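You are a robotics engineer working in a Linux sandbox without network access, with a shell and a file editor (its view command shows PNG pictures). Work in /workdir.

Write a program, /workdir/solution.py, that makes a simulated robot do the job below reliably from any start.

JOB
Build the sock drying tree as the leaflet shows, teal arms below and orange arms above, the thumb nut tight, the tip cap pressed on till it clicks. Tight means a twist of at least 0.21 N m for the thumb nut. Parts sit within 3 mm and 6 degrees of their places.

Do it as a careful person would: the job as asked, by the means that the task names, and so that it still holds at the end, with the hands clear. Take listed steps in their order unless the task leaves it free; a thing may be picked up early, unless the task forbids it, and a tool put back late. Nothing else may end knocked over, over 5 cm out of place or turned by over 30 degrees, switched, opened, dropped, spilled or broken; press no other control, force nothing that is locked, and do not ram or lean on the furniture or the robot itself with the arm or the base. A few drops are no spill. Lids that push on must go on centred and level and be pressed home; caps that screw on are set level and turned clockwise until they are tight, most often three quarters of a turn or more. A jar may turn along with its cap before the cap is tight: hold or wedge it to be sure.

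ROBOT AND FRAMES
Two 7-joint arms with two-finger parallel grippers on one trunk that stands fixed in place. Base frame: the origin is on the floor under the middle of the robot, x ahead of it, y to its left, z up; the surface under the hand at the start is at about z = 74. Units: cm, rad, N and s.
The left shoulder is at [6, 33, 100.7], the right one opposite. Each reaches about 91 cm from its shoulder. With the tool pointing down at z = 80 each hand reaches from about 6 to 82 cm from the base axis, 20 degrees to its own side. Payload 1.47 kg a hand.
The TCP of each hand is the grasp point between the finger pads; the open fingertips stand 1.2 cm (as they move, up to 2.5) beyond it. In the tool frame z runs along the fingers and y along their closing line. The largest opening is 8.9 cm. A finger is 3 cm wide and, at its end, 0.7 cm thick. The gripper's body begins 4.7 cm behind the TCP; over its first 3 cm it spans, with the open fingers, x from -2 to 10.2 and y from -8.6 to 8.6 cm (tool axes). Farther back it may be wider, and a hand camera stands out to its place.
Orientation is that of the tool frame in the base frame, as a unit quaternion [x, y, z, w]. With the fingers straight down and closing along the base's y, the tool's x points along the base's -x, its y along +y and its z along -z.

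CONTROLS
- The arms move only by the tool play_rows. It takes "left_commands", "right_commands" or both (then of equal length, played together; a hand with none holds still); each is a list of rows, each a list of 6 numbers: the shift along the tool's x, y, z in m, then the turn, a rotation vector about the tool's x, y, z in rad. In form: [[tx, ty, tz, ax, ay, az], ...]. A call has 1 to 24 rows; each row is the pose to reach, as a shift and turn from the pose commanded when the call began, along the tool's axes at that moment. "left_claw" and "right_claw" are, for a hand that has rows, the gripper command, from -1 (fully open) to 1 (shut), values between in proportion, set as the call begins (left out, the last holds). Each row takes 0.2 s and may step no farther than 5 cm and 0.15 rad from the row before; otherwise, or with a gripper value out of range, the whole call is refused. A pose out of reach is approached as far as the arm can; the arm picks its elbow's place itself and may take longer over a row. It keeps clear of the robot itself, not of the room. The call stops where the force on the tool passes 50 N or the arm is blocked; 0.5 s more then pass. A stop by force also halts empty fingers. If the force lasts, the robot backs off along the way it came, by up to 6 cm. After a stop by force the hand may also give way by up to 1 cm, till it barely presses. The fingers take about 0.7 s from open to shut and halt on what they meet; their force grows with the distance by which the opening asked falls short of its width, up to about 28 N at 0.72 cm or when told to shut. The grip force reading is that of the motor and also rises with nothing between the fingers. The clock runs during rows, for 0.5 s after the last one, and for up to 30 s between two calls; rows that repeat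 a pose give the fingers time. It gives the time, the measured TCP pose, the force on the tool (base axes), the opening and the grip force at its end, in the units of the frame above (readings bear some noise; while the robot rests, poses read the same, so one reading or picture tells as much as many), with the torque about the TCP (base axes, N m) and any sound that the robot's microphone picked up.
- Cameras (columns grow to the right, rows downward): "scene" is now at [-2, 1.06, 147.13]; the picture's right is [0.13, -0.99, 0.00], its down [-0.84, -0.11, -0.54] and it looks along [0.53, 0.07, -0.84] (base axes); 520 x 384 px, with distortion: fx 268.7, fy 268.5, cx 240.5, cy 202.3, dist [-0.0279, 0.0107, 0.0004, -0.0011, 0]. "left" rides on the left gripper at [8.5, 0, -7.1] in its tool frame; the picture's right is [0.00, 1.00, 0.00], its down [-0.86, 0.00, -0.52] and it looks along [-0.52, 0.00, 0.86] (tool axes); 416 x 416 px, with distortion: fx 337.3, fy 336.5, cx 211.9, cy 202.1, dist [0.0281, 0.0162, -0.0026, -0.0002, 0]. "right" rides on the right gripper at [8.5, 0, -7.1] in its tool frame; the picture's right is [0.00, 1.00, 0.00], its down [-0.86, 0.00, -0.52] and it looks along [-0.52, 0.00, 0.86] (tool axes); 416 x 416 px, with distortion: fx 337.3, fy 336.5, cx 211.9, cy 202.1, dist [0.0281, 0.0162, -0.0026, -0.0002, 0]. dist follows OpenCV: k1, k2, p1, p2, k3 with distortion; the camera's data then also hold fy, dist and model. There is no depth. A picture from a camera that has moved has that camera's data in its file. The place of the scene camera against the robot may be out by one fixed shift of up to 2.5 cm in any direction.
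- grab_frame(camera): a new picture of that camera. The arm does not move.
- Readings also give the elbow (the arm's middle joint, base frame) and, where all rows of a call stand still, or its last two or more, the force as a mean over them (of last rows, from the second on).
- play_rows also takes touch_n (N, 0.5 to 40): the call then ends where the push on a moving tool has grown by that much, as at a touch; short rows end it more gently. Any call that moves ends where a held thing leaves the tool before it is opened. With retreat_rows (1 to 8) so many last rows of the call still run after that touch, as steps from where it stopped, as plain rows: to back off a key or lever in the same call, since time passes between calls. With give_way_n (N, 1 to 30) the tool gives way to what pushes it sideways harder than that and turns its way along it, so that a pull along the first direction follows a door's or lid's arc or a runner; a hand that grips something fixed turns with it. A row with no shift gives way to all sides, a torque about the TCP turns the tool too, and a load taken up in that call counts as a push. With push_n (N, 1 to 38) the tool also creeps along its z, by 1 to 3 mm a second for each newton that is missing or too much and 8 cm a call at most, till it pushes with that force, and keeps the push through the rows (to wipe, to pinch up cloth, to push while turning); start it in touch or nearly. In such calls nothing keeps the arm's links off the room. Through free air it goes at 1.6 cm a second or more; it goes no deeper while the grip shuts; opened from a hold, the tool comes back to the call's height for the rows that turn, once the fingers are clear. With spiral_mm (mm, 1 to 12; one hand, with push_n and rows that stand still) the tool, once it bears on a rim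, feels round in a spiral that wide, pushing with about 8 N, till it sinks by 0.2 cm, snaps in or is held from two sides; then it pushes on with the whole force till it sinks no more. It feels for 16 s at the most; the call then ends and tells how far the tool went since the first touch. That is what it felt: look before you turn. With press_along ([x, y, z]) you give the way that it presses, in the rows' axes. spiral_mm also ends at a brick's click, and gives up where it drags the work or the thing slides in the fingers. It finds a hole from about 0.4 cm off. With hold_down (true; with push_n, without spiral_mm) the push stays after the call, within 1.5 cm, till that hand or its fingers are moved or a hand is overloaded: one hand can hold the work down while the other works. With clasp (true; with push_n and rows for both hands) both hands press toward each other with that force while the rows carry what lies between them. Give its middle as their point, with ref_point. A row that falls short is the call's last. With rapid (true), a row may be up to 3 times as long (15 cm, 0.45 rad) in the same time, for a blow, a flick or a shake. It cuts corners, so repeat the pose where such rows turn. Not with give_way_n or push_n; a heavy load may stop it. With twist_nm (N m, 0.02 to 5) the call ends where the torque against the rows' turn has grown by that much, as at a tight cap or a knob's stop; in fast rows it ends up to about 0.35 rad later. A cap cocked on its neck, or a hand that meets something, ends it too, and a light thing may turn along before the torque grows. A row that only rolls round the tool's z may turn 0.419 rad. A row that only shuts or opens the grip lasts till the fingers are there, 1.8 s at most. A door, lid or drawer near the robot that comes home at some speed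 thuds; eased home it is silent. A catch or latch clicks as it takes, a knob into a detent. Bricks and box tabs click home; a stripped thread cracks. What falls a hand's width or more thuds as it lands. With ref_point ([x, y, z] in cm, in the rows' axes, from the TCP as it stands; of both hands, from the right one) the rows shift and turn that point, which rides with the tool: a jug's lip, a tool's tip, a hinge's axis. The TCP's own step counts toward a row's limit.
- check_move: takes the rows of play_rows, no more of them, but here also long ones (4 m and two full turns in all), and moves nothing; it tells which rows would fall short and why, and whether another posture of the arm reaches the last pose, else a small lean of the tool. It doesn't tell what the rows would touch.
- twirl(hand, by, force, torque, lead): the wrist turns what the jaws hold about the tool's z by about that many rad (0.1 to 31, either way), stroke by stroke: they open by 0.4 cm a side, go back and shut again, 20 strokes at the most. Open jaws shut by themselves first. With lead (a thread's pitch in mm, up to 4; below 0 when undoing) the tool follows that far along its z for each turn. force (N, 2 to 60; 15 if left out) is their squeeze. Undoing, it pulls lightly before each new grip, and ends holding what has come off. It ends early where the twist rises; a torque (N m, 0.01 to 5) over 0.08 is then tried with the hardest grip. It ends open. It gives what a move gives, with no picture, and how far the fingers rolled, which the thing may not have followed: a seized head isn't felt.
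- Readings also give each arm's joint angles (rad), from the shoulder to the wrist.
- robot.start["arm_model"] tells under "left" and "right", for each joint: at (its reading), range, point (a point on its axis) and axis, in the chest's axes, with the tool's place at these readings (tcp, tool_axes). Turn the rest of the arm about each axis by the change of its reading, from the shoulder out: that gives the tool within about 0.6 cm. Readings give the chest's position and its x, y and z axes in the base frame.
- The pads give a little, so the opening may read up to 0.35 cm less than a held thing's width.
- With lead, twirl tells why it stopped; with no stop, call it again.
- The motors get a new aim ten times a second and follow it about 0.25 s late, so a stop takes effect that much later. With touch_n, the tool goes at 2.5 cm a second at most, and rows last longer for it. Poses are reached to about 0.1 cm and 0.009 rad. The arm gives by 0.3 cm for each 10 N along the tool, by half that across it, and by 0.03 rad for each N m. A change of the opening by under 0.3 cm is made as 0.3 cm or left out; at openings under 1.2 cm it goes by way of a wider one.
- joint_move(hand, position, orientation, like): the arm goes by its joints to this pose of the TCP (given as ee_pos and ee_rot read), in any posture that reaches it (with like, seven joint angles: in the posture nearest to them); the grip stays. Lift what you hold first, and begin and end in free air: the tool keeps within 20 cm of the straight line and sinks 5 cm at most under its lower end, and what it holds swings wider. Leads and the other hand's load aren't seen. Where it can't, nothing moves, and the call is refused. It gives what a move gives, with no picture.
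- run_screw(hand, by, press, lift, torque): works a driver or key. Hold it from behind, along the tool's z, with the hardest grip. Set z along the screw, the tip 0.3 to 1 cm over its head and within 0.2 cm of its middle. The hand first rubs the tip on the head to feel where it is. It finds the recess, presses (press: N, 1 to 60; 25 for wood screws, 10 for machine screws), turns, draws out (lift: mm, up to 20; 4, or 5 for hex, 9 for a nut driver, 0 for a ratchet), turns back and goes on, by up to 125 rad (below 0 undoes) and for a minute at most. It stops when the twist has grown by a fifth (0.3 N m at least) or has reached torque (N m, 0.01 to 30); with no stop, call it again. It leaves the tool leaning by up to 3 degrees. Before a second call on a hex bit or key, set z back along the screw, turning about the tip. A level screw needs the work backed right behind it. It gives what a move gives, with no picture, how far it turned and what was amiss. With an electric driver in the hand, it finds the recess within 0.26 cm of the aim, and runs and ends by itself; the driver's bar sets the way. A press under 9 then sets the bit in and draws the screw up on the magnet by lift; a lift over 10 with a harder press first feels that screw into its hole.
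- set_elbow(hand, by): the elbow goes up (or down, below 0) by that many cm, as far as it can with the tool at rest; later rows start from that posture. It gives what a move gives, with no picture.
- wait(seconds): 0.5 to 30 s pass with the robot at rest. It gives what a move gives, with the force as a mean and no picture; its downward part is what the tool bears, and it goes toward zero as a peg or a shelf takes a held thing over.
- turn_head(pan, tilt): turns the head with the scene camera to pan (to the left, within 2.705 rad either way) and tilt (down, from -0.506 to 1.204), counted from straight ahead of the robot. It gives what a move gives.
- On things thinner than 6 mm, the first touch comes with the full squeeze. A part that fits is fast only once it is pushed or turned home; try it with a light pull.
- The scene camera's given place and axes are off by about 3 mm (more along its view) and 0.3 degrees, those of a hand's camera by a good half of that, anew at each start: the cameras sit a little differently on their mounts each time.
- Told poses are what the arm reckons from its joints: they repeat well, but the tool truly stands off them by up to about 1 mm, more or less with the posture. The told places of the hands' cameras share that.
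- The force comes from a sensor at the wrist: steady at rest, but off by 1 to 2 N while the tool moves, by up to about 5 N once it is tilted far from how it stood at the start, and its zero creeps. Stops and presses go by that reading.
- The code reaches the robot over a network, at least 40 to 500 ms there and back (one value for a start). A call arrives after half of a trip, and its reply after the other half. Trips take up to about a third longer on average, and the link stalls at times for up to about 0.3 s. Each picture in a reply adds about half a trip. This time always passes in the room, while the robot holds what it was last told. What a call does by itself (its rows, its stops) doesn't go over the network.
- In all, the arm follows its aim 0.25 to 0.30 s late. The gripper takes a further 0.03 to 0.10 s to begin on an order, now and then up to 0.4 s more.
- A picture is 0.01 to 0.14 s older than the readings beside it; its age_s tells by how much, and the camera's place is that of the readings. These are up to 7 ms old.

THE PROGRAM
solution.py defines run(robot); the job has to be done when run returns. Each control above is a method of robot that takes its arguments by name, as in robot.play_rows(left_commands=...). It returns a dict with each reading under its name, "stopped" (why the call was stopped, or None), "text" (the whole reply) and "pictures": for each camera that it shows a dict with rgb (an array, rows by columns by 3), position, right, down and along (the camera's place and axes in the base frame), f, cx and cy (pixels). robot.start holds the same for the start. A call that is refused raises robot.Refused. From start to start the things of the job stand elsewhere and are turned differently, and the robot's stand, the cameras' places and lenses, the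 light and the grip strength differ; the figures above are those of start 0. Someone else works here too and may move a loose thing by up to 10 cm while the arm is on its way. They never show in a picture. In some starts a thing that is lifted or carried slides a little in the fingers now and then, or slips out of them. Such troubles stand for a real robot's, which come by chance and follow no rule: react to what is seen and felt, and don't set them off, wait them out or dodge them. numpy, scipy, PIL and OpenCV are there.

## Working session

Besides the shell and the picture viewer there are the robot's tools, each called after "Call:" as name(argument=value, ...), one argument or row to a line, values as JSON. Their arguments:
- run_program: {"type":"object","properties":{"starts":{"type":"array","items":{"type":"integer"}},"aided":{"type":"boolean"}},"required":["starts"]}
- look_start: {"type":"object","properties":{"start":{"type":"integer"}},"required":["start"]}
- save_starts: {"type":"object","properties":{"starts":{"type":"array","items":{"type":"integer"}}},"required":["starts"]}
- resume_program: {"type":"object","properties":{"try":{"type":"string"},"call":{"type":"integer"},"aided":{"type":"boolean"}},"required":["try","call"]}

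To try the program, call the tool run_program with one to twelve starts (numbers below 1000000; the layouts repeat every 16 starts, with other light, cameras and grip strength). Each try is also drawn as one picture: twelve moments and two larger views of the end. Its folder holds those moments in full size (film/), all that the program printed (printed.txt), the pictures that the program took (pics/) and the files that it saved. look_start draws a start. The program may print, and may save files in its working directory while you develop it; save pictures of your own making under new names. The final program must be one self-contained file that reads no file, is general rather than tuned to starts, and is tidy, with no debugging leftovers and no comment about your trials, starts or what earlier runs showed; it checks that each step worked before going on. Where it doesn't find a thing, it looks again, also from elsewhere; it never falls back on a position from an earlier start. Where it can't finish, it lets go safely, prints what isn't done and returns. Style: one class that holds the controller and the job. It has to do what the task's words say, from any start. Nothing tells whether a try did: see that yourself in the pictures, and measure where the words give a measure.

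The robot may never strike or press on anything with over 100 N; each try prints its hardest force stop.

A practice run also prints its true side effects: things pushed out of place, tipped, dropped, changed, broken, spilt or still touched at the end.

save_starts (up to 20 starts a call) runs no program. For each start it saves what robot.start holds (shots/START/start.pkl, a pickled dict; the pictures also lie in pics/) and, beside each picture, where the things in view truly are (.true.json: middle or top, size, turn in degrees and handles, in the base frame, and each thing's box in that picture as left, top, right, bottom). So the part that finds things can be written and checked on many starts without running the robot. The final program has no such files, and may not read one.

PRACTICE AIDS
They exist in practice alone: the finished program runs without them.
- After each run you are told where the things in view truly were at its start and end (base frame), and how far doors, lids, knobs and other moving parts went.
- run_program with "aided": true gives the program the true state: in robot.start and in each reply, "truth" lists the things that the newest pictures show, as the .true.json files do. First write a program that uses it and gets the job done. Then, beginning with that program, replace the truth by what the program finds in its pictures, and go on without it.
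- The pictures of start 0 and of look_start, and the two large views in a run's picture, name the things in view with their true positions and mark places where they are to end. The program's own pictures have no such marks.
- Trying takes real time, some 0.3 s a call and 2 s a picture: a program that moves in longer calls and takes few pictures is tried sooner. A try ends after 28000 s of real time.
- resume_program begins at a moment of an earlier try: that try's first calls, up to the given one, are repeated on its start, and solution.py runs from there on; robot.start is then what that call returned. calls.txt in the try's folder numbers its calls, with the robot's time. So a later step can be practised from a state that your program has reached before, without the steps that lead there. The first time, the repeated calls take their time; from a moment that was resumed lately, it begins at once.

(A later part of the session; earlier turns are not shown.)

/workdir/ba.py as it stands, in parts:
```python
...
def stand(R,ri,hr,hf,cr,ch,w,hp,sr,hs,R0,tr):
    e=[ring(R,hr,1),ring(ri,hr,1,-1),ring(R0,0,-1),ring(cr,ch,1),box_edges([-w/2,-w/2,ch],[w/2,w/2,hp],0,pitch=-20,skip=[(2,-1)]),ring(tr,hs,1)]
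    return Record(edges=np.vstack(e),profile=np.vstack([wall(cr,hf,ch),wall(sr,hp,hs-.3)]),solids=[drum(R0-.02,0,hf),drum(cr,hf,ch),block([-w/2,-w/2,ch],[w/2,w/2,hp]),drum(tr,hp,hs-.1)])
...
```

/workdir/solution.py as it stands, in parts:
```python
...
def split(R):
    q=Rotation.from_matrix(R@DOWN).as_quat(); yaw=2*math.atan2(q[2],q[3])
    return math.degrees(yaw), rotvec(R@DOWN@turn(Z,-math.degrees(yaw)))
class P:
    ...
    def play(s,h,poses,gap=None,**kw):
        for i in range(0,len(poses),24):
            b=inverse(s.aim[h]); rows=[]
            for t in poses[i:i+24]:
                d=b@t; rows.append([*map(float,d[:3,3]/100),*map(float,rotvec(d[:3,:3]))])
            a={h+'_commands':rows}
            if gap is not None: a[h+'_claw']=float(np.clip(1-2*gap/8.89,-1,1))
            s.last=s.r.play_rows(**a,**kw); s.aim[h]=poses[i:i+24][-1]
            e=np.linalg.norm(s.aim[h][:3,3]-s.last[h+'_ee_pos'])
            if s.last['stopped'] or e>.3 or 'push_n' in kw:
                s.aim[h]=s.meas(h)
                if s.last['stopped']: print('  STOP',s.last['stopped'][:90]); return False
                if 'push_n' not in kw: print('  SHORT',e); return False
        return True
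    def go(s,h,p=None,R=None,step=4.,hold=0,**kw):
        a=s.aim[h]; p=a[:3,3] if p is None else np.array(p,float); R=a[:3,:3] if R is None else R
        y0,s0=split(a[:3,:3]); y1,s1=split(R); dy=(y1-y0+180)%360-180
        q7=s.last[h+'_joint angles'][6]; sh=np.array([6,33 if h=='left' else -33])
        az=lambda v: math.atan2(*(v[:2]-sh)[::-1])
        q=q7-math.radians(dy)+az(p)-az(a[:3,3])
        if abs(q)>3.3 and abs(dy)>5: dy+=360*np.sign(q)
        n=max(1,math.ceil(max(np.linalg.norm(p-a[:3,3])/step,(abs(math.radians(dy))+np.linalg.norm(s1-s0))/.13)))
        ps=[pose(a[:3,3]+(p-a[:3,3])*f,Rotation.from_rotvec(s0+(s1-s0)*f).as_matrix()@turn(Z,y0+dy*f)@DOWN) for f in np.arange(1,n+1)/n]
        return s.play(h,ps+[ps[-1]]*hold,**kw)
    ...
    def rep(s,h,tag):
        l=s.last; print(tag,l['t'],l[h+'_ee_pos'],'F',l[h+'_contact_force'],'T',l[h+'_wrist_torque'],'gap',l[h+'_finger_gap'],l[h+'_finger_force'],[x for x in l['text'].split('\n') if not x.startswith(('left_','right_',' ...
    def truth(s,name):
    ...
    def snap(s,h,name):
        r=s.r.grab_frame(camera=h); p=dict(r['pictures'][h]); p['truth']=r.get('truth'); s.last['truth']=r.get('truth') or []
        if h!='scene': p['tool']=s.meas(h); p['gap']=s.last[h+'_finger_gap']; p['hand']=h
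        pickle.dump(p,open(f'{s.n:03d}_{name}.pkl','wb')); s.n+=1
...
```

View /workdir/v/a.png

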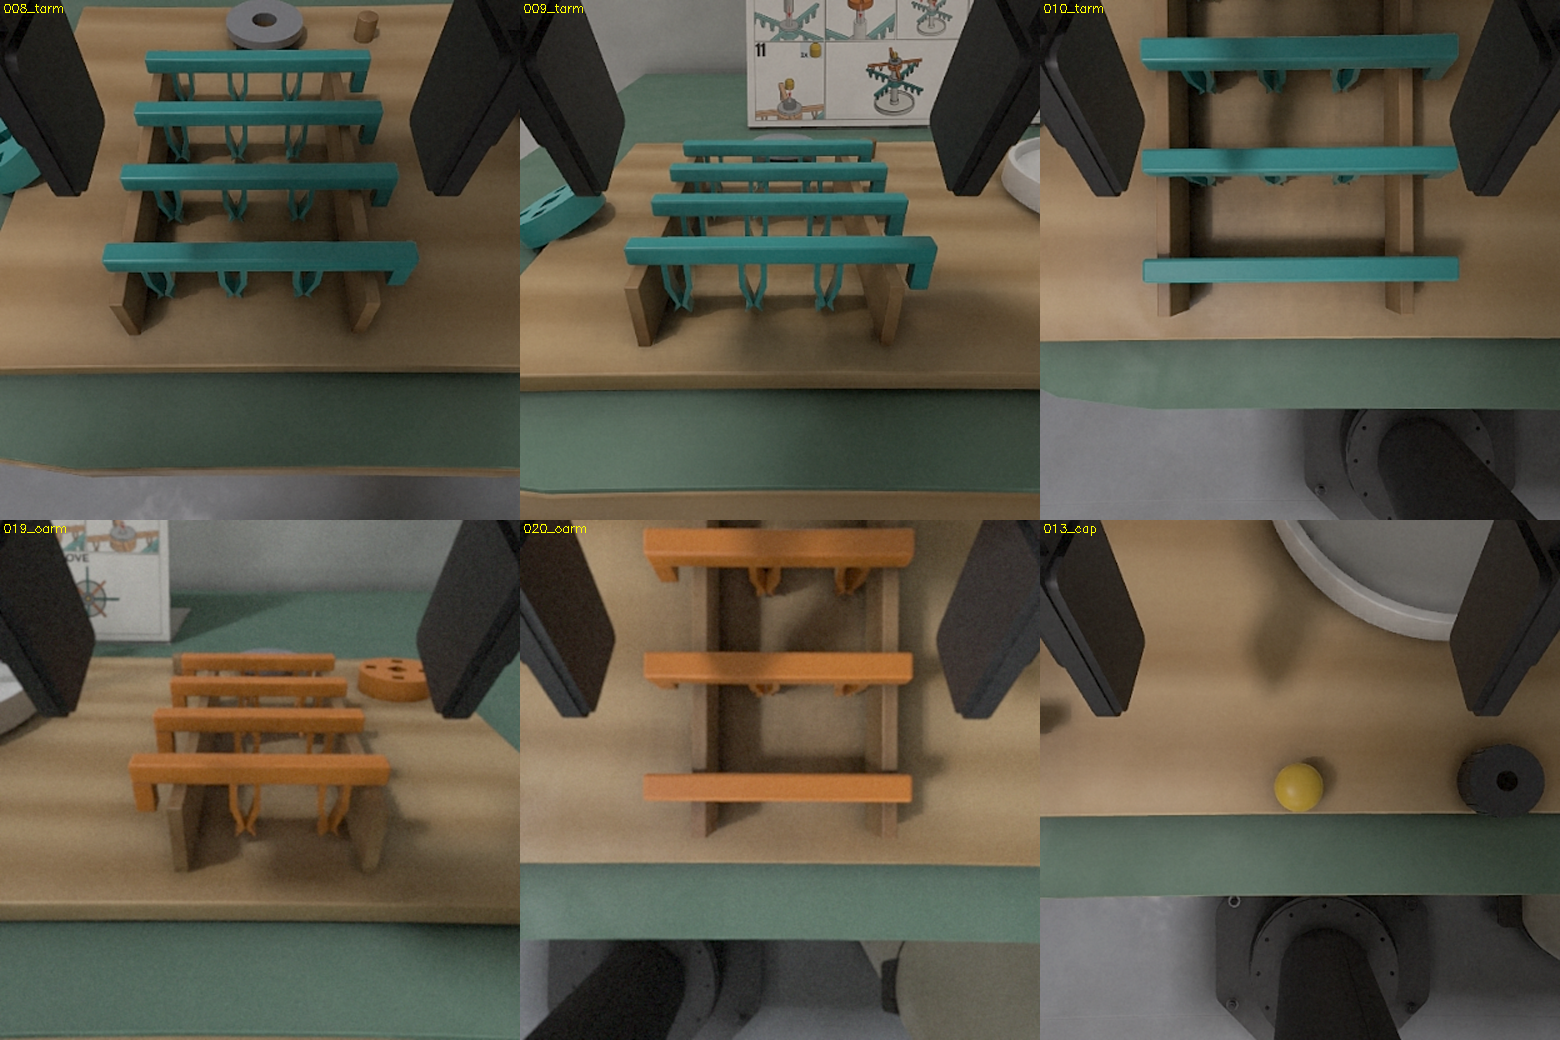

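```bash
mkdir -p /workdir/src && cd /workdir/src && cat > a_geom.py <<'E'
"""Builds the sock drying tree with two arms.

Lengths are in cm and poses are 4 x 4 matrices in the base frame. The parts are
found by their colours, measured by fitting their edges in the hand cameras'
pictures, and carried along paths that are checked against a model of the table.
"""
import itertools
import math
from types import SimpleNamespace as Record

import cv2
import numpy as np
from scipy.spatial.transform import Rotation

X, Y, Z = np.eye(3)
DOWN = np.diag([-1.0, 1.0, -1.0])
SIDE = {"left": 1, "right": -1}
TABLE_TOP, BOARD_TOP = 74.0, 75.2
WIDEST = 8.89


# ---------------------------------------------------------------- geometry

def unit(v):
    v = np.asarray(v, float)
    return v / (np.linalg.norm(v, axis=-1, keepdims=True) + 1e-12)


def turn(axis, degrees):
    return cv2.Rodrigues(np.asarray(axis, float) * math.radians(degrees))[0]


def pose(position=(0, 0, 0), rotation=None):
    t = np.eye(4)
    t[:3, 3] = position
    if rotation is not None:
        t[:3, :3] = rotation
    return t


def spin(axis, degrees):
    return pose(rotation=turn(axis, degrees))


def inverse(t):
    return pose(-t[:3, :3].T @ t[:3, 3], t[:3, :3].T)


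def apply(t, points):
    return np.asarray(points) @ t[:3, :3].T + t[:3, 3]


def step_pose(step):
    """The pose that a shift and a rotation vector stand for."""
    return pose(step[:3], cv2.Rodrigues(np.asarray(step[3:], float))[0])


def step_between(a, b):
    """The shift and rotation vector that lead from pose a to pose b, in a's axes."""
    d = inverse(a) @ b
    return np.concatenate([d[:3, 3], Rotation.from_matrix(d[:3, :3]).as_rotvec()])


def apart(a, b):
    """The distance and the angle in degrees between two poses."""
    step = step_between(a, b)
    return np.linalg.norm(step[:3]), math.degrees(np.linalg.norm(step[3:]))


def straight(a, b, pace):
    """Poses on the straight way from a to b, at most pace apart."""
    step = step_between(a, b)
    count = max(1, math.ceil(max(np.linalg.norm(step[:3]) / pace, np.linalg.norm(step[3:]) / 0.13)))
    return [a @ step_pose(step * k / count) for k in range(1, count + 1)]


def block(low, high):
    return Record(round=False, frame=pose(np.add(low, high) / 2), half=np.subtract(high, low) / 2)


def drum(radius, bottom, top):
    return Record(round=True, frame=pose(Z * (bottom + top) / 2), half=np.array([radius, radius, (top - bottom) / 2]))


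def placed(solids, t):
    return [Record(round=s.round, frame=t @ s.frame, half=s.half) for s in solids]


def balls_in(low, high, radius):
    """Balls (x, y, z, radius) that fill a box."""
    spans = [np.linspace(a + radius, b - radius, 1 + math.ceil(max(0, b - a - 2 * radius - 1e-6) / (1.3 * radius)))
             for a, b in zip(low, high)]
    return np.array([[*centre, radius] for centre in itertools.product(*spans)])


def moved(balls, t):
    return np.hstack([apply(t, balls[:, :3]), balls[:, 3:]])


def stack(solids):
    return Record(frames=np.array([s.frame for s in solids]), half=np.array([s.half for s in solids]),
                  round=np.array([s.round for s in solids]))


def clearance(balls, world):
    """The least gap between the balls and a stack of solids, or 5 if it is more."""
    centres, reach = world.frames[:, :3, 3], np.einsum("mij,mj->mi", np.abs(world.frames[:, :3, :3]), world.half) + 5
    low, high = (balls[:, :3] - balls[:, 3:]).min(0), (balls[:, :3] + balls[:, 3:]).max(0)
    near = ((centres + reach > low) & (centres - reach < high)).all(1)
    q = np.abs((balls[:, :3] - centres[near, None]) @ world.frames[near, :3, :3])
    drums = world.round[near]
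    q[drums, :, 0] = np.hypot(q[drums, :, 0], q[drums, :, 1])
    q[drums, :, 1] = 0
    q -= world.half[near, None]
    gaps = np.linalg.norm(np.maximum(q, 0), axis=2) + np.minimum(q.max(2), 0) - balls[:, 3]
    return gaps.min(initial=5.0)


def hidden(points, eye, solids):
    """Tells for each point whether a solid stands between it and the eye."""
    out = np.zeros(len(points), bool)
    for s in solids:
        back = inverse(s.frame)
        p = apply(back, points)
        d = apply(back, eye) - p + 1e-9
        first, second = (-s.half - p) / d, (s.half - p) / d
        near, far = np.minimum(first, second), np.maximum(first, second)
        if s.round:
            a, b = (d[:, :2] ** 2).sum(1), (p[:, :2] * d[:, :2]).sum(1)
            root = np.sqrt(np.maximum(b * b - a * ((p[:, :2] ** 2).sum(1) - s.half[0] ** 2), 0))
            near[:, :2], far[:, :2] = ((-b - root) / a)[:, None], ((-b + root) / a)[:, None]
        out |= np.maximum(near.max(1), 0) < np.minimum(far.min(1), 1) - 1e-4
    return out


# ------------------------------------------------------------------ shapes
# An edge is a row of: point, tangent, the normals of its two faces, bevel.
# A profile is a row of: radius, height and the normal's two parts, on a turned surface.

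def segment(p, q, a, b, bevel=0.0):
    p, q = np.asarray(p, float), np.asarray(q, float)
    count = max(4, round(np.linalg.norm(q - p) / 0.3))
    s = (np.arange(count)[:, None] + 0.9) / (count + 0.8)
    return np.hstack([p + s * (q - p), np.tile([*unit(q - p), *a, *b, bevel], (count, 1))])


def ring(radius, z, up, side=1):
    count = max(24, round(radius * 18))
    out = np.array([[math.cos(a), math.sin(a), 0] for a in np.arange(count) * 2 * math.pi / count])
    return np.hstack([out * radius + Z * z, np.cross(Z, out), np.tile(Z * up, (count, 1)), out * side, np.zeros((count, 1))])


def box_edges(low, high, bevel=0.0, skip=None):
    """The edges of a box, without those of the face skip = (axis, sign)."""
    ends = {-1: np.add(low, bevel), 1: np.subtract(high, bevel)}
    rows = []
    for (i, j, k), sj, sk in itertools.product(((0, 1, 2), (1, 0, 2), (2, 0, 1)), (-1, 1), (-1, 1)):
        if skip not in ((j, sj), (k, sk)):
            p = ends[-1].copy()
            p[j], p[k] = ends[sj][j], ends[sk][k]
            q = p.copy()
            q[i] = ends[1][i]
            rows.append(segment(p, q, np.eye(3)[k] * sk, np.eye(3)[j] * sj, bevel))
    return np.vstack(rows)


def square_rim(centre, width, degrees, up):
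    rows = []
    for k in range(4):
        out, along = turn(Z, degrees + 90 * k)[:, :2].T * width / 2
        rows.append(segment(centre + out - along, centre + out + along, Z * up, -unit(out)))
    return np.vstack(rows)


def wall(radius, bottom, top):
    return np.array([[radius, z, 1, 0] for z in np.linspace(bottom, top, 4 + round((top - bottom) * 3))[1:-1]])


def turned_shape(kind, colour, radius, height, edges, profile=None):
    h = height / 2
    r = min(radius, h, 0.7)
    balls = balls_in([-radius, -radius, -h], [radius, radius, h], r)
    balls[:, :2] *= np.minimum(1, (radius - r) / (np.hypot(balls[:, 0], balls[:, 1]) + 1e-9))[:, None]
    return Record(kind=kind, colour=colour, width=2 * radius, height=height, edges=np.vstack(edges), balls=balls,
                  profile=wall(radius, -h, h) if profile is None else profile, solids=[drum(radius, -h, h)])


def tube_shape(kind, colour, radius, bore, height):
    edges = [ring(r, up * height / 2, up, side) for r, side in ((radius, 1), (bore, -1)) for up in (1, -1)]
    return turned_shape(kind, colour, radius, height, edges)


def hub_shape(colour, radius, socket_turn):
    edges = []
    for up in (1, -1):
        edges += [ring(radius, up * 0.8, up), square_rim(Z * up * 0.8, 1.27, 0, up)]
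        edges += [square_rim(turn(Z, socket_turn + 90 * k) @ [2.0, 0, up * 0.8], 0.85, socket_turn, up) for k in range(4)]
    shape = turned_shape("hub", colour, radius, 1.6, edges)
    shape.sockets = [spin(Z, socket_turn + 90 * k) @ pose([2.0, 0, 0.8]) for k in range(4)]
    return shape


def cap_shape():
    dome = [[math.cos(a), 0.05 + math.sin(a), math.cos(a), math.sin(a)] for a in np.radians(np.arange(4, 90, 6))]
    return turned_shape("cap", "yellow", 1.0, 2.1, [ring(1.0, -1.05, -1)], np.vstack([wall(1.0, -1.05, 0.05), dome]))


def arm_shape(colour, length, clips):
    """An arm: the origin is where the peg meets the bar, x runs along the bar and z is up."""
    bar, peg = ([-0.38, -0.5, 0], [length - 0.38, 0.5, 0.87]), ([-0.38, -0.38, -1.4], [0.38, 0.38, 0])
    prongs = [([x - 0.55, -0.3, -2.63], [x + 0.55, 0.3, 0]) for x in clips]
    return Record(kind="arm", colour=colour, width=1.0, length=length, clips=clips, profile=np.zeros((0, 4)),
                  edges=np.vstack([box_edges(*bar, 0.1), box_edges(*peg, skip=(2, 1))]),
                  solids=[block(np.add(bar[0], 0.04), np.subtract(bar[1], 0.04))] + [block(*b) for b in [peg] + prongs],
                  balls=np.vstack([balls_in(*bar, 0.43), balls_in(*peg, 0.38)] + [balls_in(*b, 0.3) for b in prongs]))


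def stand_shape():
    """The foot with its pole: the origin is on the board, under the pole."""
    pole = [-0.59, -0.59, 2.95], [0.59, 0.59, SHOULDER]
    return Record(kind="stand", profile=np.vstack([wall(1.77, 1.2, 2.1), wall(0.38, SHOULDER, POLE_TOP - 0.3)]),
                  edges=np.vstack([ring(8.42, 2.25, 1), ring(8.03, 2.25, 1, -1), box_edges(*pole, skip=(2, -1)), ring(0.29, POLE_TOP, 1)]),
                  solids=[drum(8.4, 0, 2.2), drum(1.77, 0, 2.95), block(*pole), drum(0.3, SHOULDER, POLE_TOP - 0.05)])


def board_solids():
    """The table and the work board with its racks, from the middle of the foot."""
    solids = [block([-80, -120, -10], [80, 120, TABLE_TOP - BOARD_TOP]), block([-16, -39, -5], [14, 39, 0])]
    solids += [block([-14.5, y - 0.45, 0], [3, y + 0.45, 3.3]) for y in (30.1, 20.7, -20.6, -28.0)]
    for side in (1, -1):
        solids += placed([drum(0.7, 0, 1.5)], pose([9.5, side * 17, 0])) + placed([drum(1.9, 0, 0.8)], pose([9.45, side * 24.5, 0]))
    return solids


SHOULDER, POLE_TOP = 21.5, 24.35
STAND = stand_shape()
SHAPES = {
    "long spacer": tube_shape("spacer", "white", 1.4, 0.9, 7.5),
    "short spacer": tube_shape("spacer", "white", 1.4, 0.9, 5.0),
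    "teal hub": hub_shape("teal", 2.9, 0),
    "orange hub": hub_shape("orange", 2.8, 45),
    "teal arm": arm_shape("teal", 12.9, (4.1, 7.3, 10.5)),
    "orange arm": arm_shape("orange", 9.9, (4.1, 7.3)),
    "lock disc": tube_shape("disc", "grey", 2.8, 0.9, 0.6),
    "thumb nut": tube_shape("nut", "black", 1.5, 0.425, 1.4),
    "tip cap": cap_shape(),
}


# ----------------------------------------------------------------- gripper

def fingertip(gap):
    """How far the fingertips stand beyond the TCP at this opening."""
    return math.sqrt(5.5 ** 2 - (gap / 2 - 0.9) ** 2) - 3.0


def finger_boxes(gap):
    tip, boxes = fingertip(gap), []
    for half_width, thickness, start, end in ((1.5, 0.7, 1.2, 0), (1.5, 1.5, 4.5, 1), (1.3, 2.8, 6.5, 4), (1.3, 4.2, 9.5, 5.5)):
        for a, b in ((gap / 2, gap / 2 + thickness), (-gap / 2 - thickness, -gap / 2)):
            boxes.append(([-half_width, a, tip - start], [half_width, b, tip - end]))
    return boxes


BODY_BALLS = np.vstack([balls_in(low, high, radius) for low, high, radius in (
    ([-2.3, -4.8, -7], [2.3, 4.8, -4.7], 1.0), ([-3.2, -5, -10], [3.2, 5, -6.2], 1.5), ([-3.9, -5, -17], [3.9, 5, -9], 2.5),
    ([-5.7, -2.5, -12], [-2, 2.5, -8.2], 1.0), ([6.8, -2, -10], [10.6, 2, -5.8], 1.0), ([3, -1.5, -13], [9.5, 1.5, -8.5], 1.5))])


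def hand_balls(gap):
    """The gripper with its camera as balls in the tool frame."""
    corners = [[x, y * side, fingertip(gap), 0] for x in (-1.5, 1.5) for y in (gap / 2, gap / 2 + 0.6) for side in (1, -1)]
    fingers = [balls_in(low, high, min(high[1] - low[1], 2.6) / 2) for low, high in finger_boxes(gap)]
    return np.vstack([corners, *fingers, BODY_BALLS])
E
cat > b_vision.py <<'E'


# ------------------------------------------------------------------ vision

def make_view(picture):
    axes = np.array([picture[key] for key in ("right", "down", "along")], float).T
    told = pose(picture["position"], Rotation.from_matrix(axes).as_matrix())
    return Record(told=told, frame=told, focus=np.array([picture["f"], picture.get("fy", picture["f"])]),
                  centre=np.array([picture["cx"], picture["cy"]]), bend=np.array(picture.get("dist", np.zeros(5)), float),
                  image=cv2.GaussianBlur(np.asarray(picture["rgb"], np.float32), (0, 0), 0.6), fingers=[], hand=None)


def project(view, points):
    q = apply(inverse(view.frame), points)
    depth = np.maximum(q[..., 2], 0.5)
    x, y = q[..., 0] / depth, q[..., 1] / depth
    k1, k2, p1, p2, k3 = view.bend
    r2 = np.minimum(x * x + y * y, 2.0)
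    gain = 1 + r2 * (k1 + r2 * (k2 + r2 * k3))
    bent = [x * gain + 2 * p1 * x * y + p2 * (r2 + 2 * x * x), y * gain + 2 * p2 * x * y + p1 * (r2 + 2 * y * y)]
    return np.stack(bent, -1) * view.focus + view.centre


def sight_lines(view, pixels):
    matrix = np.array([[view.focus[0], 0, view.centre[0]], [0, view.focus[1], view.centre[1]], [0, 0, 1]])
    flat = cv2.undistortPoints(np.asarray(pixels, float).reshape(-1, 1, 2), matrix, view.bend)[:, 0]
    return unit(np.hstack([flat, np.ones((len(flat), 1))]) @ view.frame[:3, :3].T)


def on_level(view, pixels, z):
    """The points at height z that the pixels show."""
    lines, eye = sight_lines(view, pixels), view.frame[:3, 3]
    return eye + lines * (z - eye[2]) / np.minimum(lines[:, 2:], -1e-3)


def inside(view, pixels, border=0):
    return ((pixels > border) & (pixels < np.array(view.image.shape[1::-1]) - 1 - border)).all(-1)


def sample(image, pixels):
    pixels = pixels.astype(np.float32)
    return cv2.remap(image, pixels[..., 0], pixels[..., 1], cv2.INTER_CUBIC, borderMode=cv2.BORDER_REPLICATE)


def contour(shape, eye):
    """The shape's edges and limbs that the eye sees: points, tangents, outward normals, and which are outline."""
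    p, tangent, a, b, bevel = np.split(shape.edges, [3, 6, 9, 12], axis=1)
    sight = unit(eye - p)
    facing_a, facing_b = (a * sight).sum(1), (b * sight).sum(1)
    outline = facing_a * facing_b < 0
    normal = unit(np.cross(tangent, sight))
    normal *= np.where((normal * np.where(outline[:, None], a + b, b)).sum(1) < 0, -1, 1)[:, None]
    p = p + bevel * np.where(outline[:, None], normal, unit(a + b))
    keep = outline | ((facing_a > 0.1) & (facing_b > 0.1))
    pieces = [[column[keep] for column in (p, tangent, normal, outline, unit(a + b))]]
    r, z, nr, nz = shape.profile.T
    cosine = (r * nr + (z - eye[2]) * nz) / (nr * max(math.hypot(eye[0], eye[1]), 1e-6))
    ok = np.abs(cosine) < 1
    for sign in (-1, 1):
        angle = math.atan2(eye[1], eye[0]) + sign * np.arccos(cosine[ok])
        out = np.stack([np.cos(angle), np.sin(angle), 0 * angle], 1)
        q, m = out * r[ok, None] + Z * z[ok, None], out * nr[ok, None] + Z * nz[ok, None]
        pieces.append([q, unit(np.cross(m, eye - q)), m, np.ones(len(q), bool), m])
    p, tangent, normal, outline, lift = (np.concatenate(column) for column in zip(*pieces))
    seen = ~hidden(p + 0.06 * lift, eye, shape.solids)
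    return p[seen], tangent[seen], normal[seen], outline[seen]


def expected_edges(view, shape, t, screens):
    """Where the picture should show the edges of the shape at pose t."""
    eye = view.frame[:3, 3]
    p, tangent, out, outline = contour(shape, apply(inverse(t), eye))
    pixels = project(view, apply(t, p))
    along = unit(project(view, apply(t, p + 0.01 * tangent)) - pixels)
    normal = along[:, ::-1] * [1, -1]
    normal *= np.sign(((project(view, apply(t, p + 0.01 * out)) - pixels) * normal).sum(1))[:, None]
    ok = inside(view, pixels, 4)
    ok[ok] = ~hidden(apply(t, p[ok]), eye, [*view.fingers, *screens])
    return Record(points=p[ok], pixels=pixels[ok], along=along[ok], normal=normal[ok], outline=outline[ok])


def find_edges(view, shape, t, reach, screens):
    """Adds to the expected edges how far off, in pixels, the picture's edges lie, and how clear they are."""
    e = expected_edges(view, shape, t, screens)
    e.offset = e.weight = np.zeros(0)
    if len(e.points):
        s = np.arange(-reach - 1, reach + 1.1, 0.5)
        line = e.pixels[:, None] + s[None, :, None] * e.normal[:, None]
        profile = sum(sample(view.image, line + k * e.along[:, None]) for k in (-1, 0, 1)) / 3
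        slope = np.linalg.norm(profile[:, 2:] - profile[:, :-2], axis=2)
        peaks = (slope[:, 1:-1] >= slope[:, 2:]) & (slope[:, 1:-1] > slope[:, :-2])
        score = peaks * slope[:, 1:-1] * np.exp(-(s[2:-2] / reach) ** 2)
        k, rows = score.argmax(1) + 1, np.arange(len(score))
        before, top, after = slope[rows, k - 1], slope[rows, k], slope[rows, k + 1]
        e.weight = np.clip((top - 2) / 8, 0, 1) * (score.max(1) > 0)
        e.offset = np.where(e.weight > 0, s[k + 1] + 0.25 * (before - after) / np.minimum(before - 2 * top + after, -1e-9), 0)
    return e


def fit(views, shape, guess, spread, reaches=(6, 4, 3, 2, 1.5), screens=(), calibrate=False):
    """Fits the shape's edges to the views.

    spread tells how far the guess may be off, along and about its own axes (cm, degrees).
    With calibrate, the views' camera is also fitted on its mount.
    """
    spread = np.concatenate([spread[:3], np.radians(spread[3:]), [0.2] * 3, [0.004] * 3, [0.025] * 3 * len(views)])
    if not calibrate:
        spread[6:12] = 1e-6
    x, frames, found = np.zeros(len(spread)), [v.frame for v in views], []
    for reach in reaches:
        t = guess @ step_pose(x[:6])
        rows, found = [], []
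        for k, (view, frame) in enumerate(zip(views, frames)):
            shift = slice(12 + 3 * k, 15 + 3 * k)
            view.frame = pose(x[shift]) @ frame @ step_pose(x[6:12])
            e = find_edges(view, shape, t, reach, screens)
            world = apply(t, e.points)
            slope = np.stack([((project(view, world + 0.01 * axis) - e.pixels) * e.normal).sum(1) / 0.01 for axis in (X, Y, Z)], 1)
            own, seen = slope @ t[:3, :3], slope @ view.frame[:3, :3]
            row = np.zeros((len(world), len(x)))
            row[:, :12] = np.hstack([own, np.cross(e.points, own), -seen, -np.cross(apply(inverse(view.frame), world), seen)])
            row[:, shift] = -slope
            rows.append(row)
            found.append(e)
            view.frame = frame
        jacobian = np.vstack(rows)
        offset, weight = (np.concatenate([getattr(e, key) for e in found]) for key in ("offset", "weight"))
        change = np.zeros(len(x))
        for scale in (reach / 1.5, reach / 3, reach / 5, reach / 5):
            trust = weight / (1 + ((offset - jacobian @ change) / scale) ** 2) / max(0.6, reach / 3) ** 2
            normal = jacobian.T @ (jacobian * trust[:, None]) + np.diag(spread ** -2)
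            change = np.linalg.solve(normal, jacobian.T @ (trust * offset) - x / spread ** 2)
        x += change
    agree = (weight > 0.15) & (np.abs(offset - jacobian @ change) < 0.7)
    return Record(pose=guess @ step_pose(x[:6]), mount=step_pose(x[6:12]), count=len(agree), match=agree.sum() / max(len(agree), 1),
                  error=np.sqrt(np.diag(np.linalg.inv(normal))[:6]))


def find_foot(view):
    """The rough place of the foot, a grey disc on the wooden board, or None."""
    xs, ys = np.arange(15, 80, 0.5), np.arange(-45, 45, 0.5)
    grid = np.stack([*np.meshgrid(xs, ys, indexing="ij"), np.full((len(xs), len(ys)), BOARD_TOP + 1.5)], -1)
    pixels = project(view, grid)
    colour = np.log(sample(view.image, pixels).clip(0) + 5)
    warmth = (colour[..., 0] - colour[..., 2]) * inside(view, pixels)
    radius = np.hypot(*np.mgrid[-13:13.1:0.5, -13:13.1:0.5])
    disc, around = radius < 8, (radius > 9) & (radius < 12.5)
    score = cv2.filter2D(warmth, -1, around / around.sum() - disc / disc.sum(), borderType=cv2.BORDER_REPLICATE)
    best = np.unravel_index(score.argmax(), score.shape)
    return np.array([*grid[best][:2], BOARD_TOP]) if score[best] > 0.25 else None
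E
cat > c_motion.py <<'E'


class SockTree:
    """The controller of both arms and the job that they do."""

    def __init__(self, robot):
        self.robot = robot
        self.reply = robot.start
        self.model = robot.start["arm_model"]
        self.chest = pose(robot.start["chest position"], np.array(robot.start["chest axes"]).T)
        self.aim = {hand: self.tool(hand) for hand in SIDE}
        self.mount = {hand: inverse(self.tool(hand)) @ make_view(robot.start["pictures"][hand]).told for hand in SIDE}
        self.mount_error = {hand: np.eye(4) for hand in SIDE}
        self.held = {hand: None for hand in SIDE}
        self.fixed = [block([-80, -120, 60], [150, 120, BOARD_TOP + POLE_TOP + 0.5])]
        self.stand = None
        self.parts = []
        self.random = np.random.default_rng(0)

    # ---------------------------------------------------------------- readings

    def tool(self, hand):
        return pose(self.reply[hand + "_ee_pos"], Rotation.from_quat(self.reply[hand + "_ee_rot"]).as_matrix())

    def joints(self, hand):
        return np.array(self.reply[hand + "_joint angles"])

    def gap(self, hand):
        return self.reply[hand + "_finger_gap"]

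    def force(self, hand):
        return np.array(self.reply[hand + "_contact_force"])

    # -------------------------------------------------------------- kinematics

    def forward(self, hand, joints):
        """The tool's pose at these joint angles, and a point and the axis of each joint."""
        model, t, points, axes = self.model[hand], self.chest, [], []
        for point, axis, change in zip(np.array(model["point"]), np.array(model["axis"]), joints - model["at"]):
            points.append(apply(t, point))
            axes.append(t[:3, :3] @ axis)
            rotation = cv2.Rodrigues(axis * change)[0]
            t = t @ pose(point - rotation @ point, rotation)
        return t @ pose(model["tcp"], np.array(model["tool_axes"]).T), np.array(points), np.array(axes)

    def solve(self, hand, goal, joints):
        """The joint angles for the goal that are come to from these, or None if it is out of reach."""
        low, high = np.array(self.model[hand]["range"]).T + [[0.12], [-0.12]]
        low[3] = 0.55
        joints = joints.copy()
        for _ in range(40):
            t, points, axes = self.forward(hand, joints)
            error = (step_between(t, goal).reshape(2, 3) @ t[:3, :3].T).ravel() / [30, 30, 30, 1, 1, 1]
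            if np.linalg.norm(error) < 0.003:
                joints[6] = (joints[6] + math.pi) % (2 * math.pi) - math.pi
                return joints if low[6] < joints[6] < high[6] else None
            jacobian = np.vstack([np.cross(axes, t[:3, 3] - points).T / 30, axes.T])
            roll = error[3:] @ axes[6]
            if abs(roll) > 0.5:
                joints[6] += roll
                continue
            change = jacobian.T @ np.linalg.solve(jacobian @ jacobian.T + 0.002 * np.eye(6), error)
            joints += change / max(1, np.abs(change).max() / 0.25)
            joints[:6] = joints[:6].clip(low[:6], high[:6])
        return None

    def easy_posture(self, hand, goal):
        """The joint angles for the goal with the elbow up and out."""
        return self.solve(hand, goal, np.array([0.7, -0.35, -0.3, 2.1, -0.1, 1.3, -2.5]))

    def arm_balls(self, hand, joints):
        points = self.forward(hand, joints)[1]
        tool = self.forward(hand, joints)[0]
        chain = [points[3], points[5], apply(tool, [0, 0, -24.7]), apply(tool, [0, 0, -17])]
        return np.array([[*(a + (b - a) * f), 5.0] for a, b in zip(chain, chain[1:]) for f in np.linspace(0, 1, 7)])

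    # ---------------------------------------------------------------- planning

    def world(self, hand, without=()):
        """All that this hand must keep clear of."""
        solids = list(self.fixed)
        if self.stand is not None:
            solids += placed(STAND.solids, self.stand)
        for part in self.parts:
            if part.pose is not None and not any(part is other for other in (*without, self.held[hand])):
                solids += placed(part.shape.solids, part.pose)
        for other in SIDE:
            if other != hand:
                solids += placed([block([-6, -9, -30], [11, 9, 3])], self.aim[other])
        return stack(solids)

    def load_balls(self, hand, gap=None):
        """The hand and what it holds, in the tool frame."""
        balls, part = hand_balls(self.gap(hand) if gap is None else gap), self.held[hand]
        return balls if part is None else np.vstack([balls, moved(part.shape.balls, part.grip)])

    def sweep(self, hand, start, end):
        """Joint angles on the way between two postures, close enough for one row each."""
        count = 1
        while True:
            postures = [start + (end - start) * k / count for k in range(count + 1)]
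            poses = [self.forward(hand, q)[0] for q in postures]
            worst = max(max(distance / 3.5, angle / 7.2) for distance, angle in map(apart, poses, poses[1:]))
            if worst <= 1:
                return postures[1:], poses[1:]
            count = math.ceil(count * worst)

    def detours(self, hand, start, goal):
        """Lists of poses to go by, the simplest first."""
        shoulder = self.forward(hand, self.joints(hand))[1][0]

        def over(t, z, inward):
            position = t[:3, 3] + unit((shoulder - t[:3, 3]) * [1, 1, 0]) * inward
            return pose([*position[:2], max(z, position[2])], t[:3, :3])

        yield []
        for z, inward in itertools.product((92, 100, 106, 112), (0, 8)):
            yield from ([over(start, z, inward)], [over(goal, z, inward)], [over(start, z, inward), over(goal, z, inward)])
        for _ in range(60):
            near = [pose(self.random.uniform([-8, -8, 0], [8, 8, 8])) @ t @ pose(-Z * self.random.uniform(0, 8)) for t in (start, goal)]
            high = [over(t, self.random.uniform(100, 116), self.random.uniform(0, 15)) for t in near]
            yield [near[0], *high, near[1]]

    def route(self, hand, goal):
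        """Poses that lead the hand and its load to the goal through free air, or None."""
        world, load, start = self.world(hand), self.load_balls(hand), self.aim[hand]
        ends = [(t[:3, 3], clearance(moved(load, t), world)) for t in (start, goal)]
        if ends[1][1] < 0.2:
            return None

        def free(q, t):
            margin = min(1.5, *(gap - 0.3 + 0.15 * np.linalg.norm(t[:3, 3] - end) for end, gap in ends))
            return clearance(moved(load, t), world) > margin and clearance(self.arm_balls(hand, q), world) > min(margin, 0.5)

        for stops in self.detours(hand, start, goal):
            joints, path = self.joints(hand), []
            for stop in [*stops, goal]:
                target = self.solve(hand, stop, joints)
                if target is None:
                    break
                postures, poses = self.sweep(hand, joints, target)
                if not all(map(free, postures, poses)):
                    break
                joints, path = target, path + poses + [stop]
            else:
                return path
        return None

    # ------------------------------------------------------------------ motion

    def play(self, hand, poses, gap=None, **options):
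        """Moves the tool through the poses; tells whether it got to the last one."""
        for first in range(0, len(poses), 22):
            batch = poses[first:first + 22]
            rows = [(step_between(self.aim[hand], t) / [100, 100, 100, 1, 1, 1]).tolist() for t in batch]
            call = {hand + "_commands": rows, **options}
            if gap is not None:
                call[hand + "_claw"] = float(np.clip(1 - 2 * gap / WIDEST, -1, 1))
            self.reply = self.robot.play_rows(**call)
            distance, angle = apart(self.tool(hand), batch[-1])
            if self.reply["stopped"] or "push_n" in options or distance > 0.4 or angle > 2:
                self.aim[hand] = self.tool(hand)
                return False
            self.aim[hand] = batch[-1]
        return True

    def line(self, hand, goal, pace=3.0, **options):
        return self.play(hand, straight(self.aim[hand], goal, pace), **options)

    def shift(self, hand, offset, pace=3.0, **options):
        return self.line(hand, pose(offset) @ self.aim[hand], pace, **options)

    def set_gap(self, hand, gap):
        if abs(self.gap(hand) - gap) > 0.3 or gap == 0:
            self.play(hand, [self.aim[hand]] * 3, gap)

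    def travel(self, hand, goal):
        """Takes the hand to the goal on a checked path; tells whether it got there."""
        for _ in range(3):
            path = self.route(hand, goal)
            if path is None:
                return False
            if self.play(hand, path):
                return True
            if self.reply["stopped"]:
                return False
        return False

    def relax(self, hand):
        """Brings the elbow back to its easy place while the tool stands in free air."""
        t = self.aim[hand]
        posture = self.easy_posture(hand, t)
        if posture is None or not 0.2 < np.abs(posture - self.joints(hand)).max() < 3:
            return
        try:
            self.reply = self.robot.joint_move(hand=hand, position=t[:3, 3].tolist(), like=posture.tolist(),
                                               orientation=Rotation.from_matrix(t[:3, :3]).as_quat().tolist())
        except self.robot.Refused:
            pass

    def park(self, hand):
        home = pose([30, SIDE[hand] * 46, 110], turn(Z, SIDE[hand] * 60) @ DOWN)
        if apart(self.aim[hand], home)[0] > 1 and self.travel(hand, home):
            self.relax(hand)

    # ----------------------------------------------------------------- looking

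    def look(self, camera):
        view = make_view(self.robot.grab_frame(camera=camera)["pictures"][camera])
        if camera in SIDE:
            view.hand, view.tool = camera, view.told @ inverse(self.mount[camera])
            view.frame = view.told @ self.mount_error[camera]
            view.fingers = placed([block(np.subtract(low, 0.08), np.add(high, 0.08)) for low, high in finger_boxes(self.gap(camera))], view.tool)
        return view

    def viewpoint(self, hand, target, distance, heading, slant, aside=8.0):
        """The tool pose at which the camera sees the target from this heading, slanting from straight down."""
        sight = turn(Z, heading) @ turn(Y, -slant)
        camera = pose(target + sight @ Z * distance, sight @ turn(Y, -aside) @ np.array([Y, X, -Z]).T)
        return camera @ inverse(self.mount[hand])
E
cd /workdir && cat > mk.py <<'E'
import sys,glob
src=''.join(open(f).read() for f in sorted(glob.glob('/workdir/src/[a-y]_*.py')))
open('/workdir/core.py','w').write(src)
if len(sys.argv)>1:
    out=src+'\n'+open('/workdir/dev.py').read()+'\n'+open(sys.argv[1]).read()
else: out=src+open('/workdir/src/z_run.py').read()
open('/workdir/solution.py','w').write(out)
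compile(out,'solution.py','exec')
E
cat > dev.py <<'E'
import pickle,time
np.set_printoptions(suppress=True,precision=2,linewidth=220)
class Dev(SockTree):
    n=0; truth=[]; SAVE=True
    def look(s,camera,tag=''):
        g=s.robot.grab_frame; box={}
        class R:
            def grab_frame(_,camera): box['r']=g(camera=camera); return box['r']
        rb=s.robot; s.robot=R()
        try: v=SockTree.look(s,camera)
        finally: s.robot=rb
        s.truth=box['r'].get('truth') or []
        if s.SAVE:
            p=dict(box['r']['pictures'][camera]); p.update(truth=s.truth,hand=v.hand,frame=v.frame,fingers=v.fingers,tool=getattr(v,'tool',None),t=s.reply['t'])
            pickle.dump(p,open(f'{s.n:03d}_{camera}{tag}.pkl','wb'))
        v.n=s.n; s.n+=1
        return v
    def rep(s,h,tag):
        l=s.reply; print(tag,l['t'],l[h+'_ee_pos'],'F',l[h+'_contact_force'],'T',l[h+'_wrist_torque'],'gap',l[h+'_finger_gap'],l[h+'_finger_force'],(l['stopped'] or '')[:110],[x for x in l['text'].split('\n') if not x.startswith(('left_','right_','chest','head','t:','left joints','right joints','stopped'))])
    def tr(s,name):
        for t in s.truth:
            if name in t['name']: print('   truth',t['name'],t['centre'],t['yaw'],t['tilt'])
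E
cat > t1.py <<'E'
from core import *
import pickle,time
np.set_printoptions(suppress=True,precision=2,linewidth=220)
for i in range(16):
    st=pickle.load(open(f'shots/{i}/start.pkl','rb'))
    import json
    d=[t['centre'] for t in json.load(open(f'shots/{i}/pics/000_scene.true.json'))['things'] if 'disc' in t['name']]
    print(i,find_foot(make_view(st['pictures']['scene'])),np.mean(d,0)-[9.45,0,0])
s=SockTree(Record(start=st))
print(s.mount)
for h in SIDE:
    print(s.forward(h,s.joints(h))[0],s.tool(h))
    t0=time.time()
    for yaw in range(-180,180,45): print(h,yaw,s.easy_posture(h,pose([45,0,100],turn(Z,yaw)@DOWN)))
    print(time.time()-t0)
    t0=time.time();r=s.route(h,pose([30, SIDE[h] * 46, 110], turn(Z, SIDE[h] * 60) @ DOWN));print(len(r),time.time()-t0)
print(len(hand_balls(3)), s.viewpoint('left',np.array([50,0,75]),30,0,31.2,0), s.viewpoint('left',np.array([50,0,75]),30,0,31.2-8,8))
E
echo "" > src/z_run.py; python3 mk.py && python3 t1.py
```

```text
0 [46.   4.  75.2] [44.85  3.2  76.3 ]
1 [41.   7.5 75.2] [39.85  8.2  76.3 ]
2 [47.5  7.5 75.2] [49.85  8.2  76.3 ]
3 [46.   9.  75.2] [44.85  8.2  76.3 ]
4 [51.  -1.  75.2] [49.85 -1.8  76.3 ]
5 [48.5 -3.  75.2] [49.85 -1.8  76.3 ]
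6 [38.   4.5 75.2] [39.85  3.2  76.3 ]
7 [42.5  9.  75.2] [44.85  8.2  76.3 ]
8 [39.5  5.  75.2] [39.85  3.2  76.3 ]
9 [50.5  2.5 75.2] [49.85  3.2  76.3 ]
10 [41.5  3.5 75.2] [39.85  3.2  76.3 ]
11 [49.   9.  75.2] [49.85  8.2  76.3 ]
12 [44.5  6.  75.2] [44.85  8.2  76.3 ]
13 [41.5 -6.  75.2] [39.85 -6.8  76.3 ]
14 [43.   8.5 75.2] [44.85  8.2  76.3 ]
15 [41.5 -2.  75.2] [39.85 -1.8  76.3 ]
{'left': array([[ 0.  , -0.86, -0.52,  8.48],
       [ 1.  ,  0.  ,  0.  , -0.02],
       [-0.  , -0.52,  0.86, -6.96],
       [ 0.  ,  0.  ,  0.  ,  1.  ]]), 'right': array([[ 0.  , -0.86, -0.52,  8.52],
       [ 1.  ,  0.  ,  0.  , -0.03],
       [-0.  , -0.52,  0.86, -6.91],
       [ 0.  ,  0.  ,  0.  ,  1.  ]])}
[[ -1.     0.    -0.    39.07]
 [  0.     1.     0.    24.67]
 [  0.     0.    -1.   108.46]
 [  0.     0.     0.     1.  ]] [[ -1.     0.    -0.    39.06]
 [  0.     1.     0.    24.71]
 [  0.     0.    -1.   108.46]
 [  0.     0.     0.     1.  ]]
left -180 [ 0.84  0.12 -0.14  1.8   0.02  1.22  0.69]
left -135 [ 0.84  0.12 -0.14  1.8   0.02  1.22  1.47]
left -90 [ 0.84  0.12 -0.14  1.8   0.02  1.22  2.26]
left -45 None
left 0 [ 0.86  0.12 -0.17  1.8   0.02  1.22 -2.45]
left 45 [ 0.84  0.12 -0.14  1.8   0.02  1.22 -1.67]
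left 90 [ 0.84  0.12 -0.14  1.8   0.02  1.22 -0.88]
left 135 [ 0.84  0.12 -0.14  1.8   0.02  1.22 -0.1 ]
0.008397579193115234
10 0.0072574615478515625
[[ -1.     0.     0.    45.09]
 [  0.     1.    -0.   -10.79]
 [ -0.    -0.    -1.   103.38]
 [  0.     0.     0.     1.  ]] [[ -1.     0.     0.    45.06]
 [  0.     1.     0.   -10.69]
 [  0.     0.    -1.   103.39]
 [  0.     0.     0.     1.  ]]
right -180 [ 0.84  0.12 -0.14  1.8   0.02  1.22  0.69]
right -135 [ 0.84  0.12 -0.14  1.8   0.02  1.22 -0.1 ]
right -90 [ 0.84  0.12 -0.14  1.8   0.02  1.22 -0.88]
right -45 [ 0.84  0.12 -0.14  1.8   0.02  1.22 -1.67]
right 0 [ 0.86  0.12 -0.17  1.8   0.02  1.22 -2.45]
right 45 None
right 90 [ 0.84  0.12 -0.14  1.8   0.02  1.22  2.26]
right 135 [ 0.84  0.12 -0.14  1.8   0.02  1.22  1.48]
0.008789300918579102
15 0.011930227279663086
239 [[-1.    0.   -0.   42.94]
 [ 0.    1.   -0.    0.01]
 [ 0.   -0.   -1.   93.69]
 [ 0.    0.    0.    1.  ]] [[-1.    0.   -0.   46.66]
 [ 0.    1.   -0.    0.01]
 [ 0.   -0.   -1.   95.61]
 [ 0.    0.    0.    1.  ]]
```

```bash
cd /workdir && python3 - <<'E'
import json,numpy as np,collections
R=collections.defaultdict(list)
for i in range(16):
    th=json.load(open(f'shots/{i}/pics/000_scene.true.json'))['things']
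    S=np.mean([t['centre'] for t in th if 'disc' in t['name']],0)-[9.45,0,0]; S[2]=0
    for t in th: R[t['name']].append([*(np.array(t['centre'])-S),t['tilt']])
np.set_printoptions(suppress=True,precision=1,linewidth=200)
for k,v in R.items():
    v=np.array(v); print(k,len(v),v.min(0),v.max(0))
for k in ('long spacer','short spacer','thumb nut','yellow tip cap'): print(k,' '.join(str(np.array(x)) for x in R[k]))
print([ (k,np.array(x)) for k in R if 'arm' in k for x in R[k] if x[3]>3])
E
cat > src/d_setup.py <<'E'

    def find_stand(self):
        """Clears the view and finds the foot with the scene camera."""
        for hand in SIDE:
            self.shift(hand, Z * max(1, 110 - self.aim[hand][2, 3]))
        for hand in SIDE:
            self.park(hand)
        for pan, tilt in ((0, 1.0), (0.3, 0.9), (-0.3, 0.9)):
            self.reply = self.robot.turn_head(pan=pan, tilt=tilt)
            foot = find_foot(self.look("scene"))
            if foot is not None:
                return foot
        raise RuntimeError("the foot of the tree was not found")

    def calibrate(self, hand):
        """Looks at the stand from all round, and so measures both it and the camera's place on the hand."""
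        views, top = [], self.stand[:3, 3] + Z * POLE_TOP
        for heading, slant, distance in ((0, 20, 24), (90, 20, 17), (180, 12, 17), (270, 20, 17), (40, 45, 22), (130, 5, 20)):
            if self.travel(hand, self.viewpoint(hand, top - Z * 1.5, distance, SIDE[hand] * heading, slant, 0)):
                views.append(self.look(hand))
        if len(views) < 3:
            raise RuntimeError(f"the {hand} hand could not look at the stand")
        foot = find_foot(views[0])
        guess = self.stand if foot is None else pose(foot)
        guess = fit(views, STAND, guess, [1, 1, 0.1, 0.1, 0.1, 1], (24, 16, 10, 6)).pose
        result = fit(views, STAND, guess, [0.3, 0.3, 0.1, 0.1, 0.1, 2], (8, 6, 4, 3, 2, 1.5, 1.5), calibrate=True)
        self.mount_error[hand] = self.mount_error[hand] @ result.mount
        self.stand = result.pose
        return result
E
cat > e1.py <<'E'
def run(robot):
    s=Dev(robot)
    foot=s.find_stand(); s.stand=pose(foot); print('foot',foot)
    lean=pose(foot+[19,0,-1.2],turn(Y,31))
    s.fixed=placed(board_solids(),s.stand)+placed([block([0,-35,0],[10,35,32])],lean)
    for hand in SIDE:
        r=s.calibrate(hand); print(hand,r.pose[:3,3],step_between(np.eye(4),r.pose)[3:]*57.3,step_between(np.eye(4),r.mount)*[1,1,1,57,57,57],r.match,r.count,s.joints(hand))
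        for x,y in ((-7,12),(-7,36),(12,36),(12,12)):
            ok=s.travel(hand,s.viewpoint(hand,s.stand[:3,3]+[x,y*SIDE[hand],0],37,0,16))
            print(ok,s.joints(hand),s.easy_posture(hand,s.aim[hand]),s.reply['t'])
            if ok: s.look(hand,'_survey')
        s.park(hand); s.rep(hand,'park'); print(s.joints(hand))
    s.tr('foot')
E
python3 mk.py e1.py
```

```text
long spacer 16 [  6.  -12.4  75.4   0. ] [19.5 28.7 78.9 90. ]
teal hub 16 [-9.5 33.1 75.5  0. ] [15.8 41.3 76.  24. ]
teal clip arm 64 [-13.5  25.1  74.5   0. ] [17.3 43.9 77.6 88. ]
lock disc 32 [  9.5 -24.5  76.3   0. ] [ 9.5 24.5 76.3  0. ]
short spacer 16 [  6.2 -15.5  75.4   0. ] [18.9  8.7 77.7 90. ]
orange hub 16 [ -9.1 -41.7  74.8   0. ] [ 17.7 -31.7  76.   24. ]
orange clip arm 64 [-14.6 -42.9  75.7   0. ] [ 17.1 -19.4  77.5  88. ]
thumb nut 16 [-16.8 -15.2  75.4   0. ] [ 2.7 25.8 75.9 38. ]
yellow tip cap 16 [-18.3 -16.5  75.    0. ] [ 4.9 19.  76.2 90. ]
long spacer [ 6.  11.8 78.9  0. ] [17.9  9.3 75.4 90. ] [ 6.8 13.4 78.9  0. ] [16.3 -2.8 77.7  0. ] [16.4 -5.3 77.7  0. ] [12.6 15.8 78.9  0. ] [13.6 17.7 78.9  0. ] [15.8 20.8 77.7  0. ] [16.2 15.9 77.7  0. ] [ 17.5 -12.4  77.7   0. ] [15.6 17.7 77.7  0. ] [12.4 11.8 78.9  0. ] [15.9 14.1 77.7  0. ] [17.8 11.4 75.4 90. ] [15.9  3.  77.7  0. ] [19.5 28.7 77.7  0. ]
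short spacer [12.3 -0.3 77.7  0. ] [  6.2 -13.8  77.7   0. ] [ 10.9 -13.   77.7   0. ] [  7.  -15.5  77.7   0. ] [17.1  2.2 76.5  0. ] [18.9  6.7 75.4 90. ] [18.4 -2.9 75.4 90. ] [13.4 -2.9 77.7  0. ] [17.3 -9.6 75.4 90. ] [13.1  8.7 77.7  0. ] [17.2 -5.2 75.4 90. ] [ 17.2 -13.5  75.4  90. ] [ 12.7 -14.1  77.7   0. ] [18.   2.8 75.4 90. ] [16.4 -4.7 76.5  0. ] [11.3  2.8 77.7  0. ]
thumb nut [-12.7  14.5  75.9   0. ] [ -8.9 -14.5  75.9   0. ] [-11.9  -3.4  75.9   0. ] [ -2.  -11.5  75.9   0. ] [-14.6  -1.7  75.9   0. ] [-14.3   9.1  75.9   0. ] [-13.    5.2  75.9   0. ] [-16.8  25.8  75.5  37. ] [-9.5 15.4 75.9  0. ] [-14.2  -4.3  75.9   0. ] [-16.8  -3.2  75.4  38. ] [-12.3 -14.   75.9   0. ] [  2.7 -15.2  75.9   0. ] [ -0.2 -12.4  75.9   0. ] [-9.2 14.5 75.9  0. ] [ -2.3 -14.8  75.9   0. ]
yellow tip cap [-12.6   5.   76.2   0. ] [  0.2 -16.5  76.2   0. ] [ -1.2 -14.9  76.2   0. ] [-13.9   4.8  76.2   0. ] [-14.8   6.8  76.2   0. ] [-12.5  -4.8  76.2   0. ] [-18.3  19.   75.   90. ] [-14.5   0.7  76.2   0. ] [-15.6 -15.   76.2   0. ] [ -9.1 -14.3  76.2   0. ] [-11.4   7.3  76.2   0. ] [-14.5   1.4  76.2   0. ] [ -5.2 -13.5  76.2   0. ] [  4.9 -15.8  76.2   0. ] [ -5.8 -11.7  76.2   0. ] [-14.9   5.6  76.2   0. ]
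[('teal clip arm', array([-13.5,  26.9,  77.3,   4. ])), ('teal clip arm', array([-1.1, 40.3, 76.6, 11. ])), ('teal clip arm', array([ 6.7, 39.8, 76.6, 11. ])), ('teal clip arm', array([-2. , 40.8, 76.6, 11. ])), ('teal clip arm', array([-13.1,  30.8,  77.6,   4. ])), ('teal clip arm', array([17.3, 35.8, 75.1, 86. ])), ('teal clip arm', array([-2.3, 43.9, 74.5, 88. ])), ('teal clip arm', array([-13.5,  30.1,  77.5,   7. ])), ('teal clip arm', array([-1.8, 34.7, 77.3,  4. ])), ('teal clip arm', array([-0.4, 28.9, 77.3,  9. ])), ('orange clip arm', array([ -8.3, -19.9,  77.4,  15. ])), ('orange clip arm', array([ -1.8, -26.6,  77.2,  18. ])), ('orange clip arm', array([ -0.5, -22.2,  77.4,   7. ])), ('orange clip arm', array([-14.6, -32.5,  76.8,  20. ])), ('orange clip arm', array([ -3.1, -19.4,  77.2,  19. ])), ('orange clip arm', array([  2.2, -29.4,  77.4,   8. ])), ('orange clip arm', array([ -3.8, -38.5,  76.8,  20. ])), ('orange clip arm', array([-13.1, -30.9,  77.3,   6. ])), ('orange clip arm', array([  3.2, -26.6,  75.7,  88. ]))]
```

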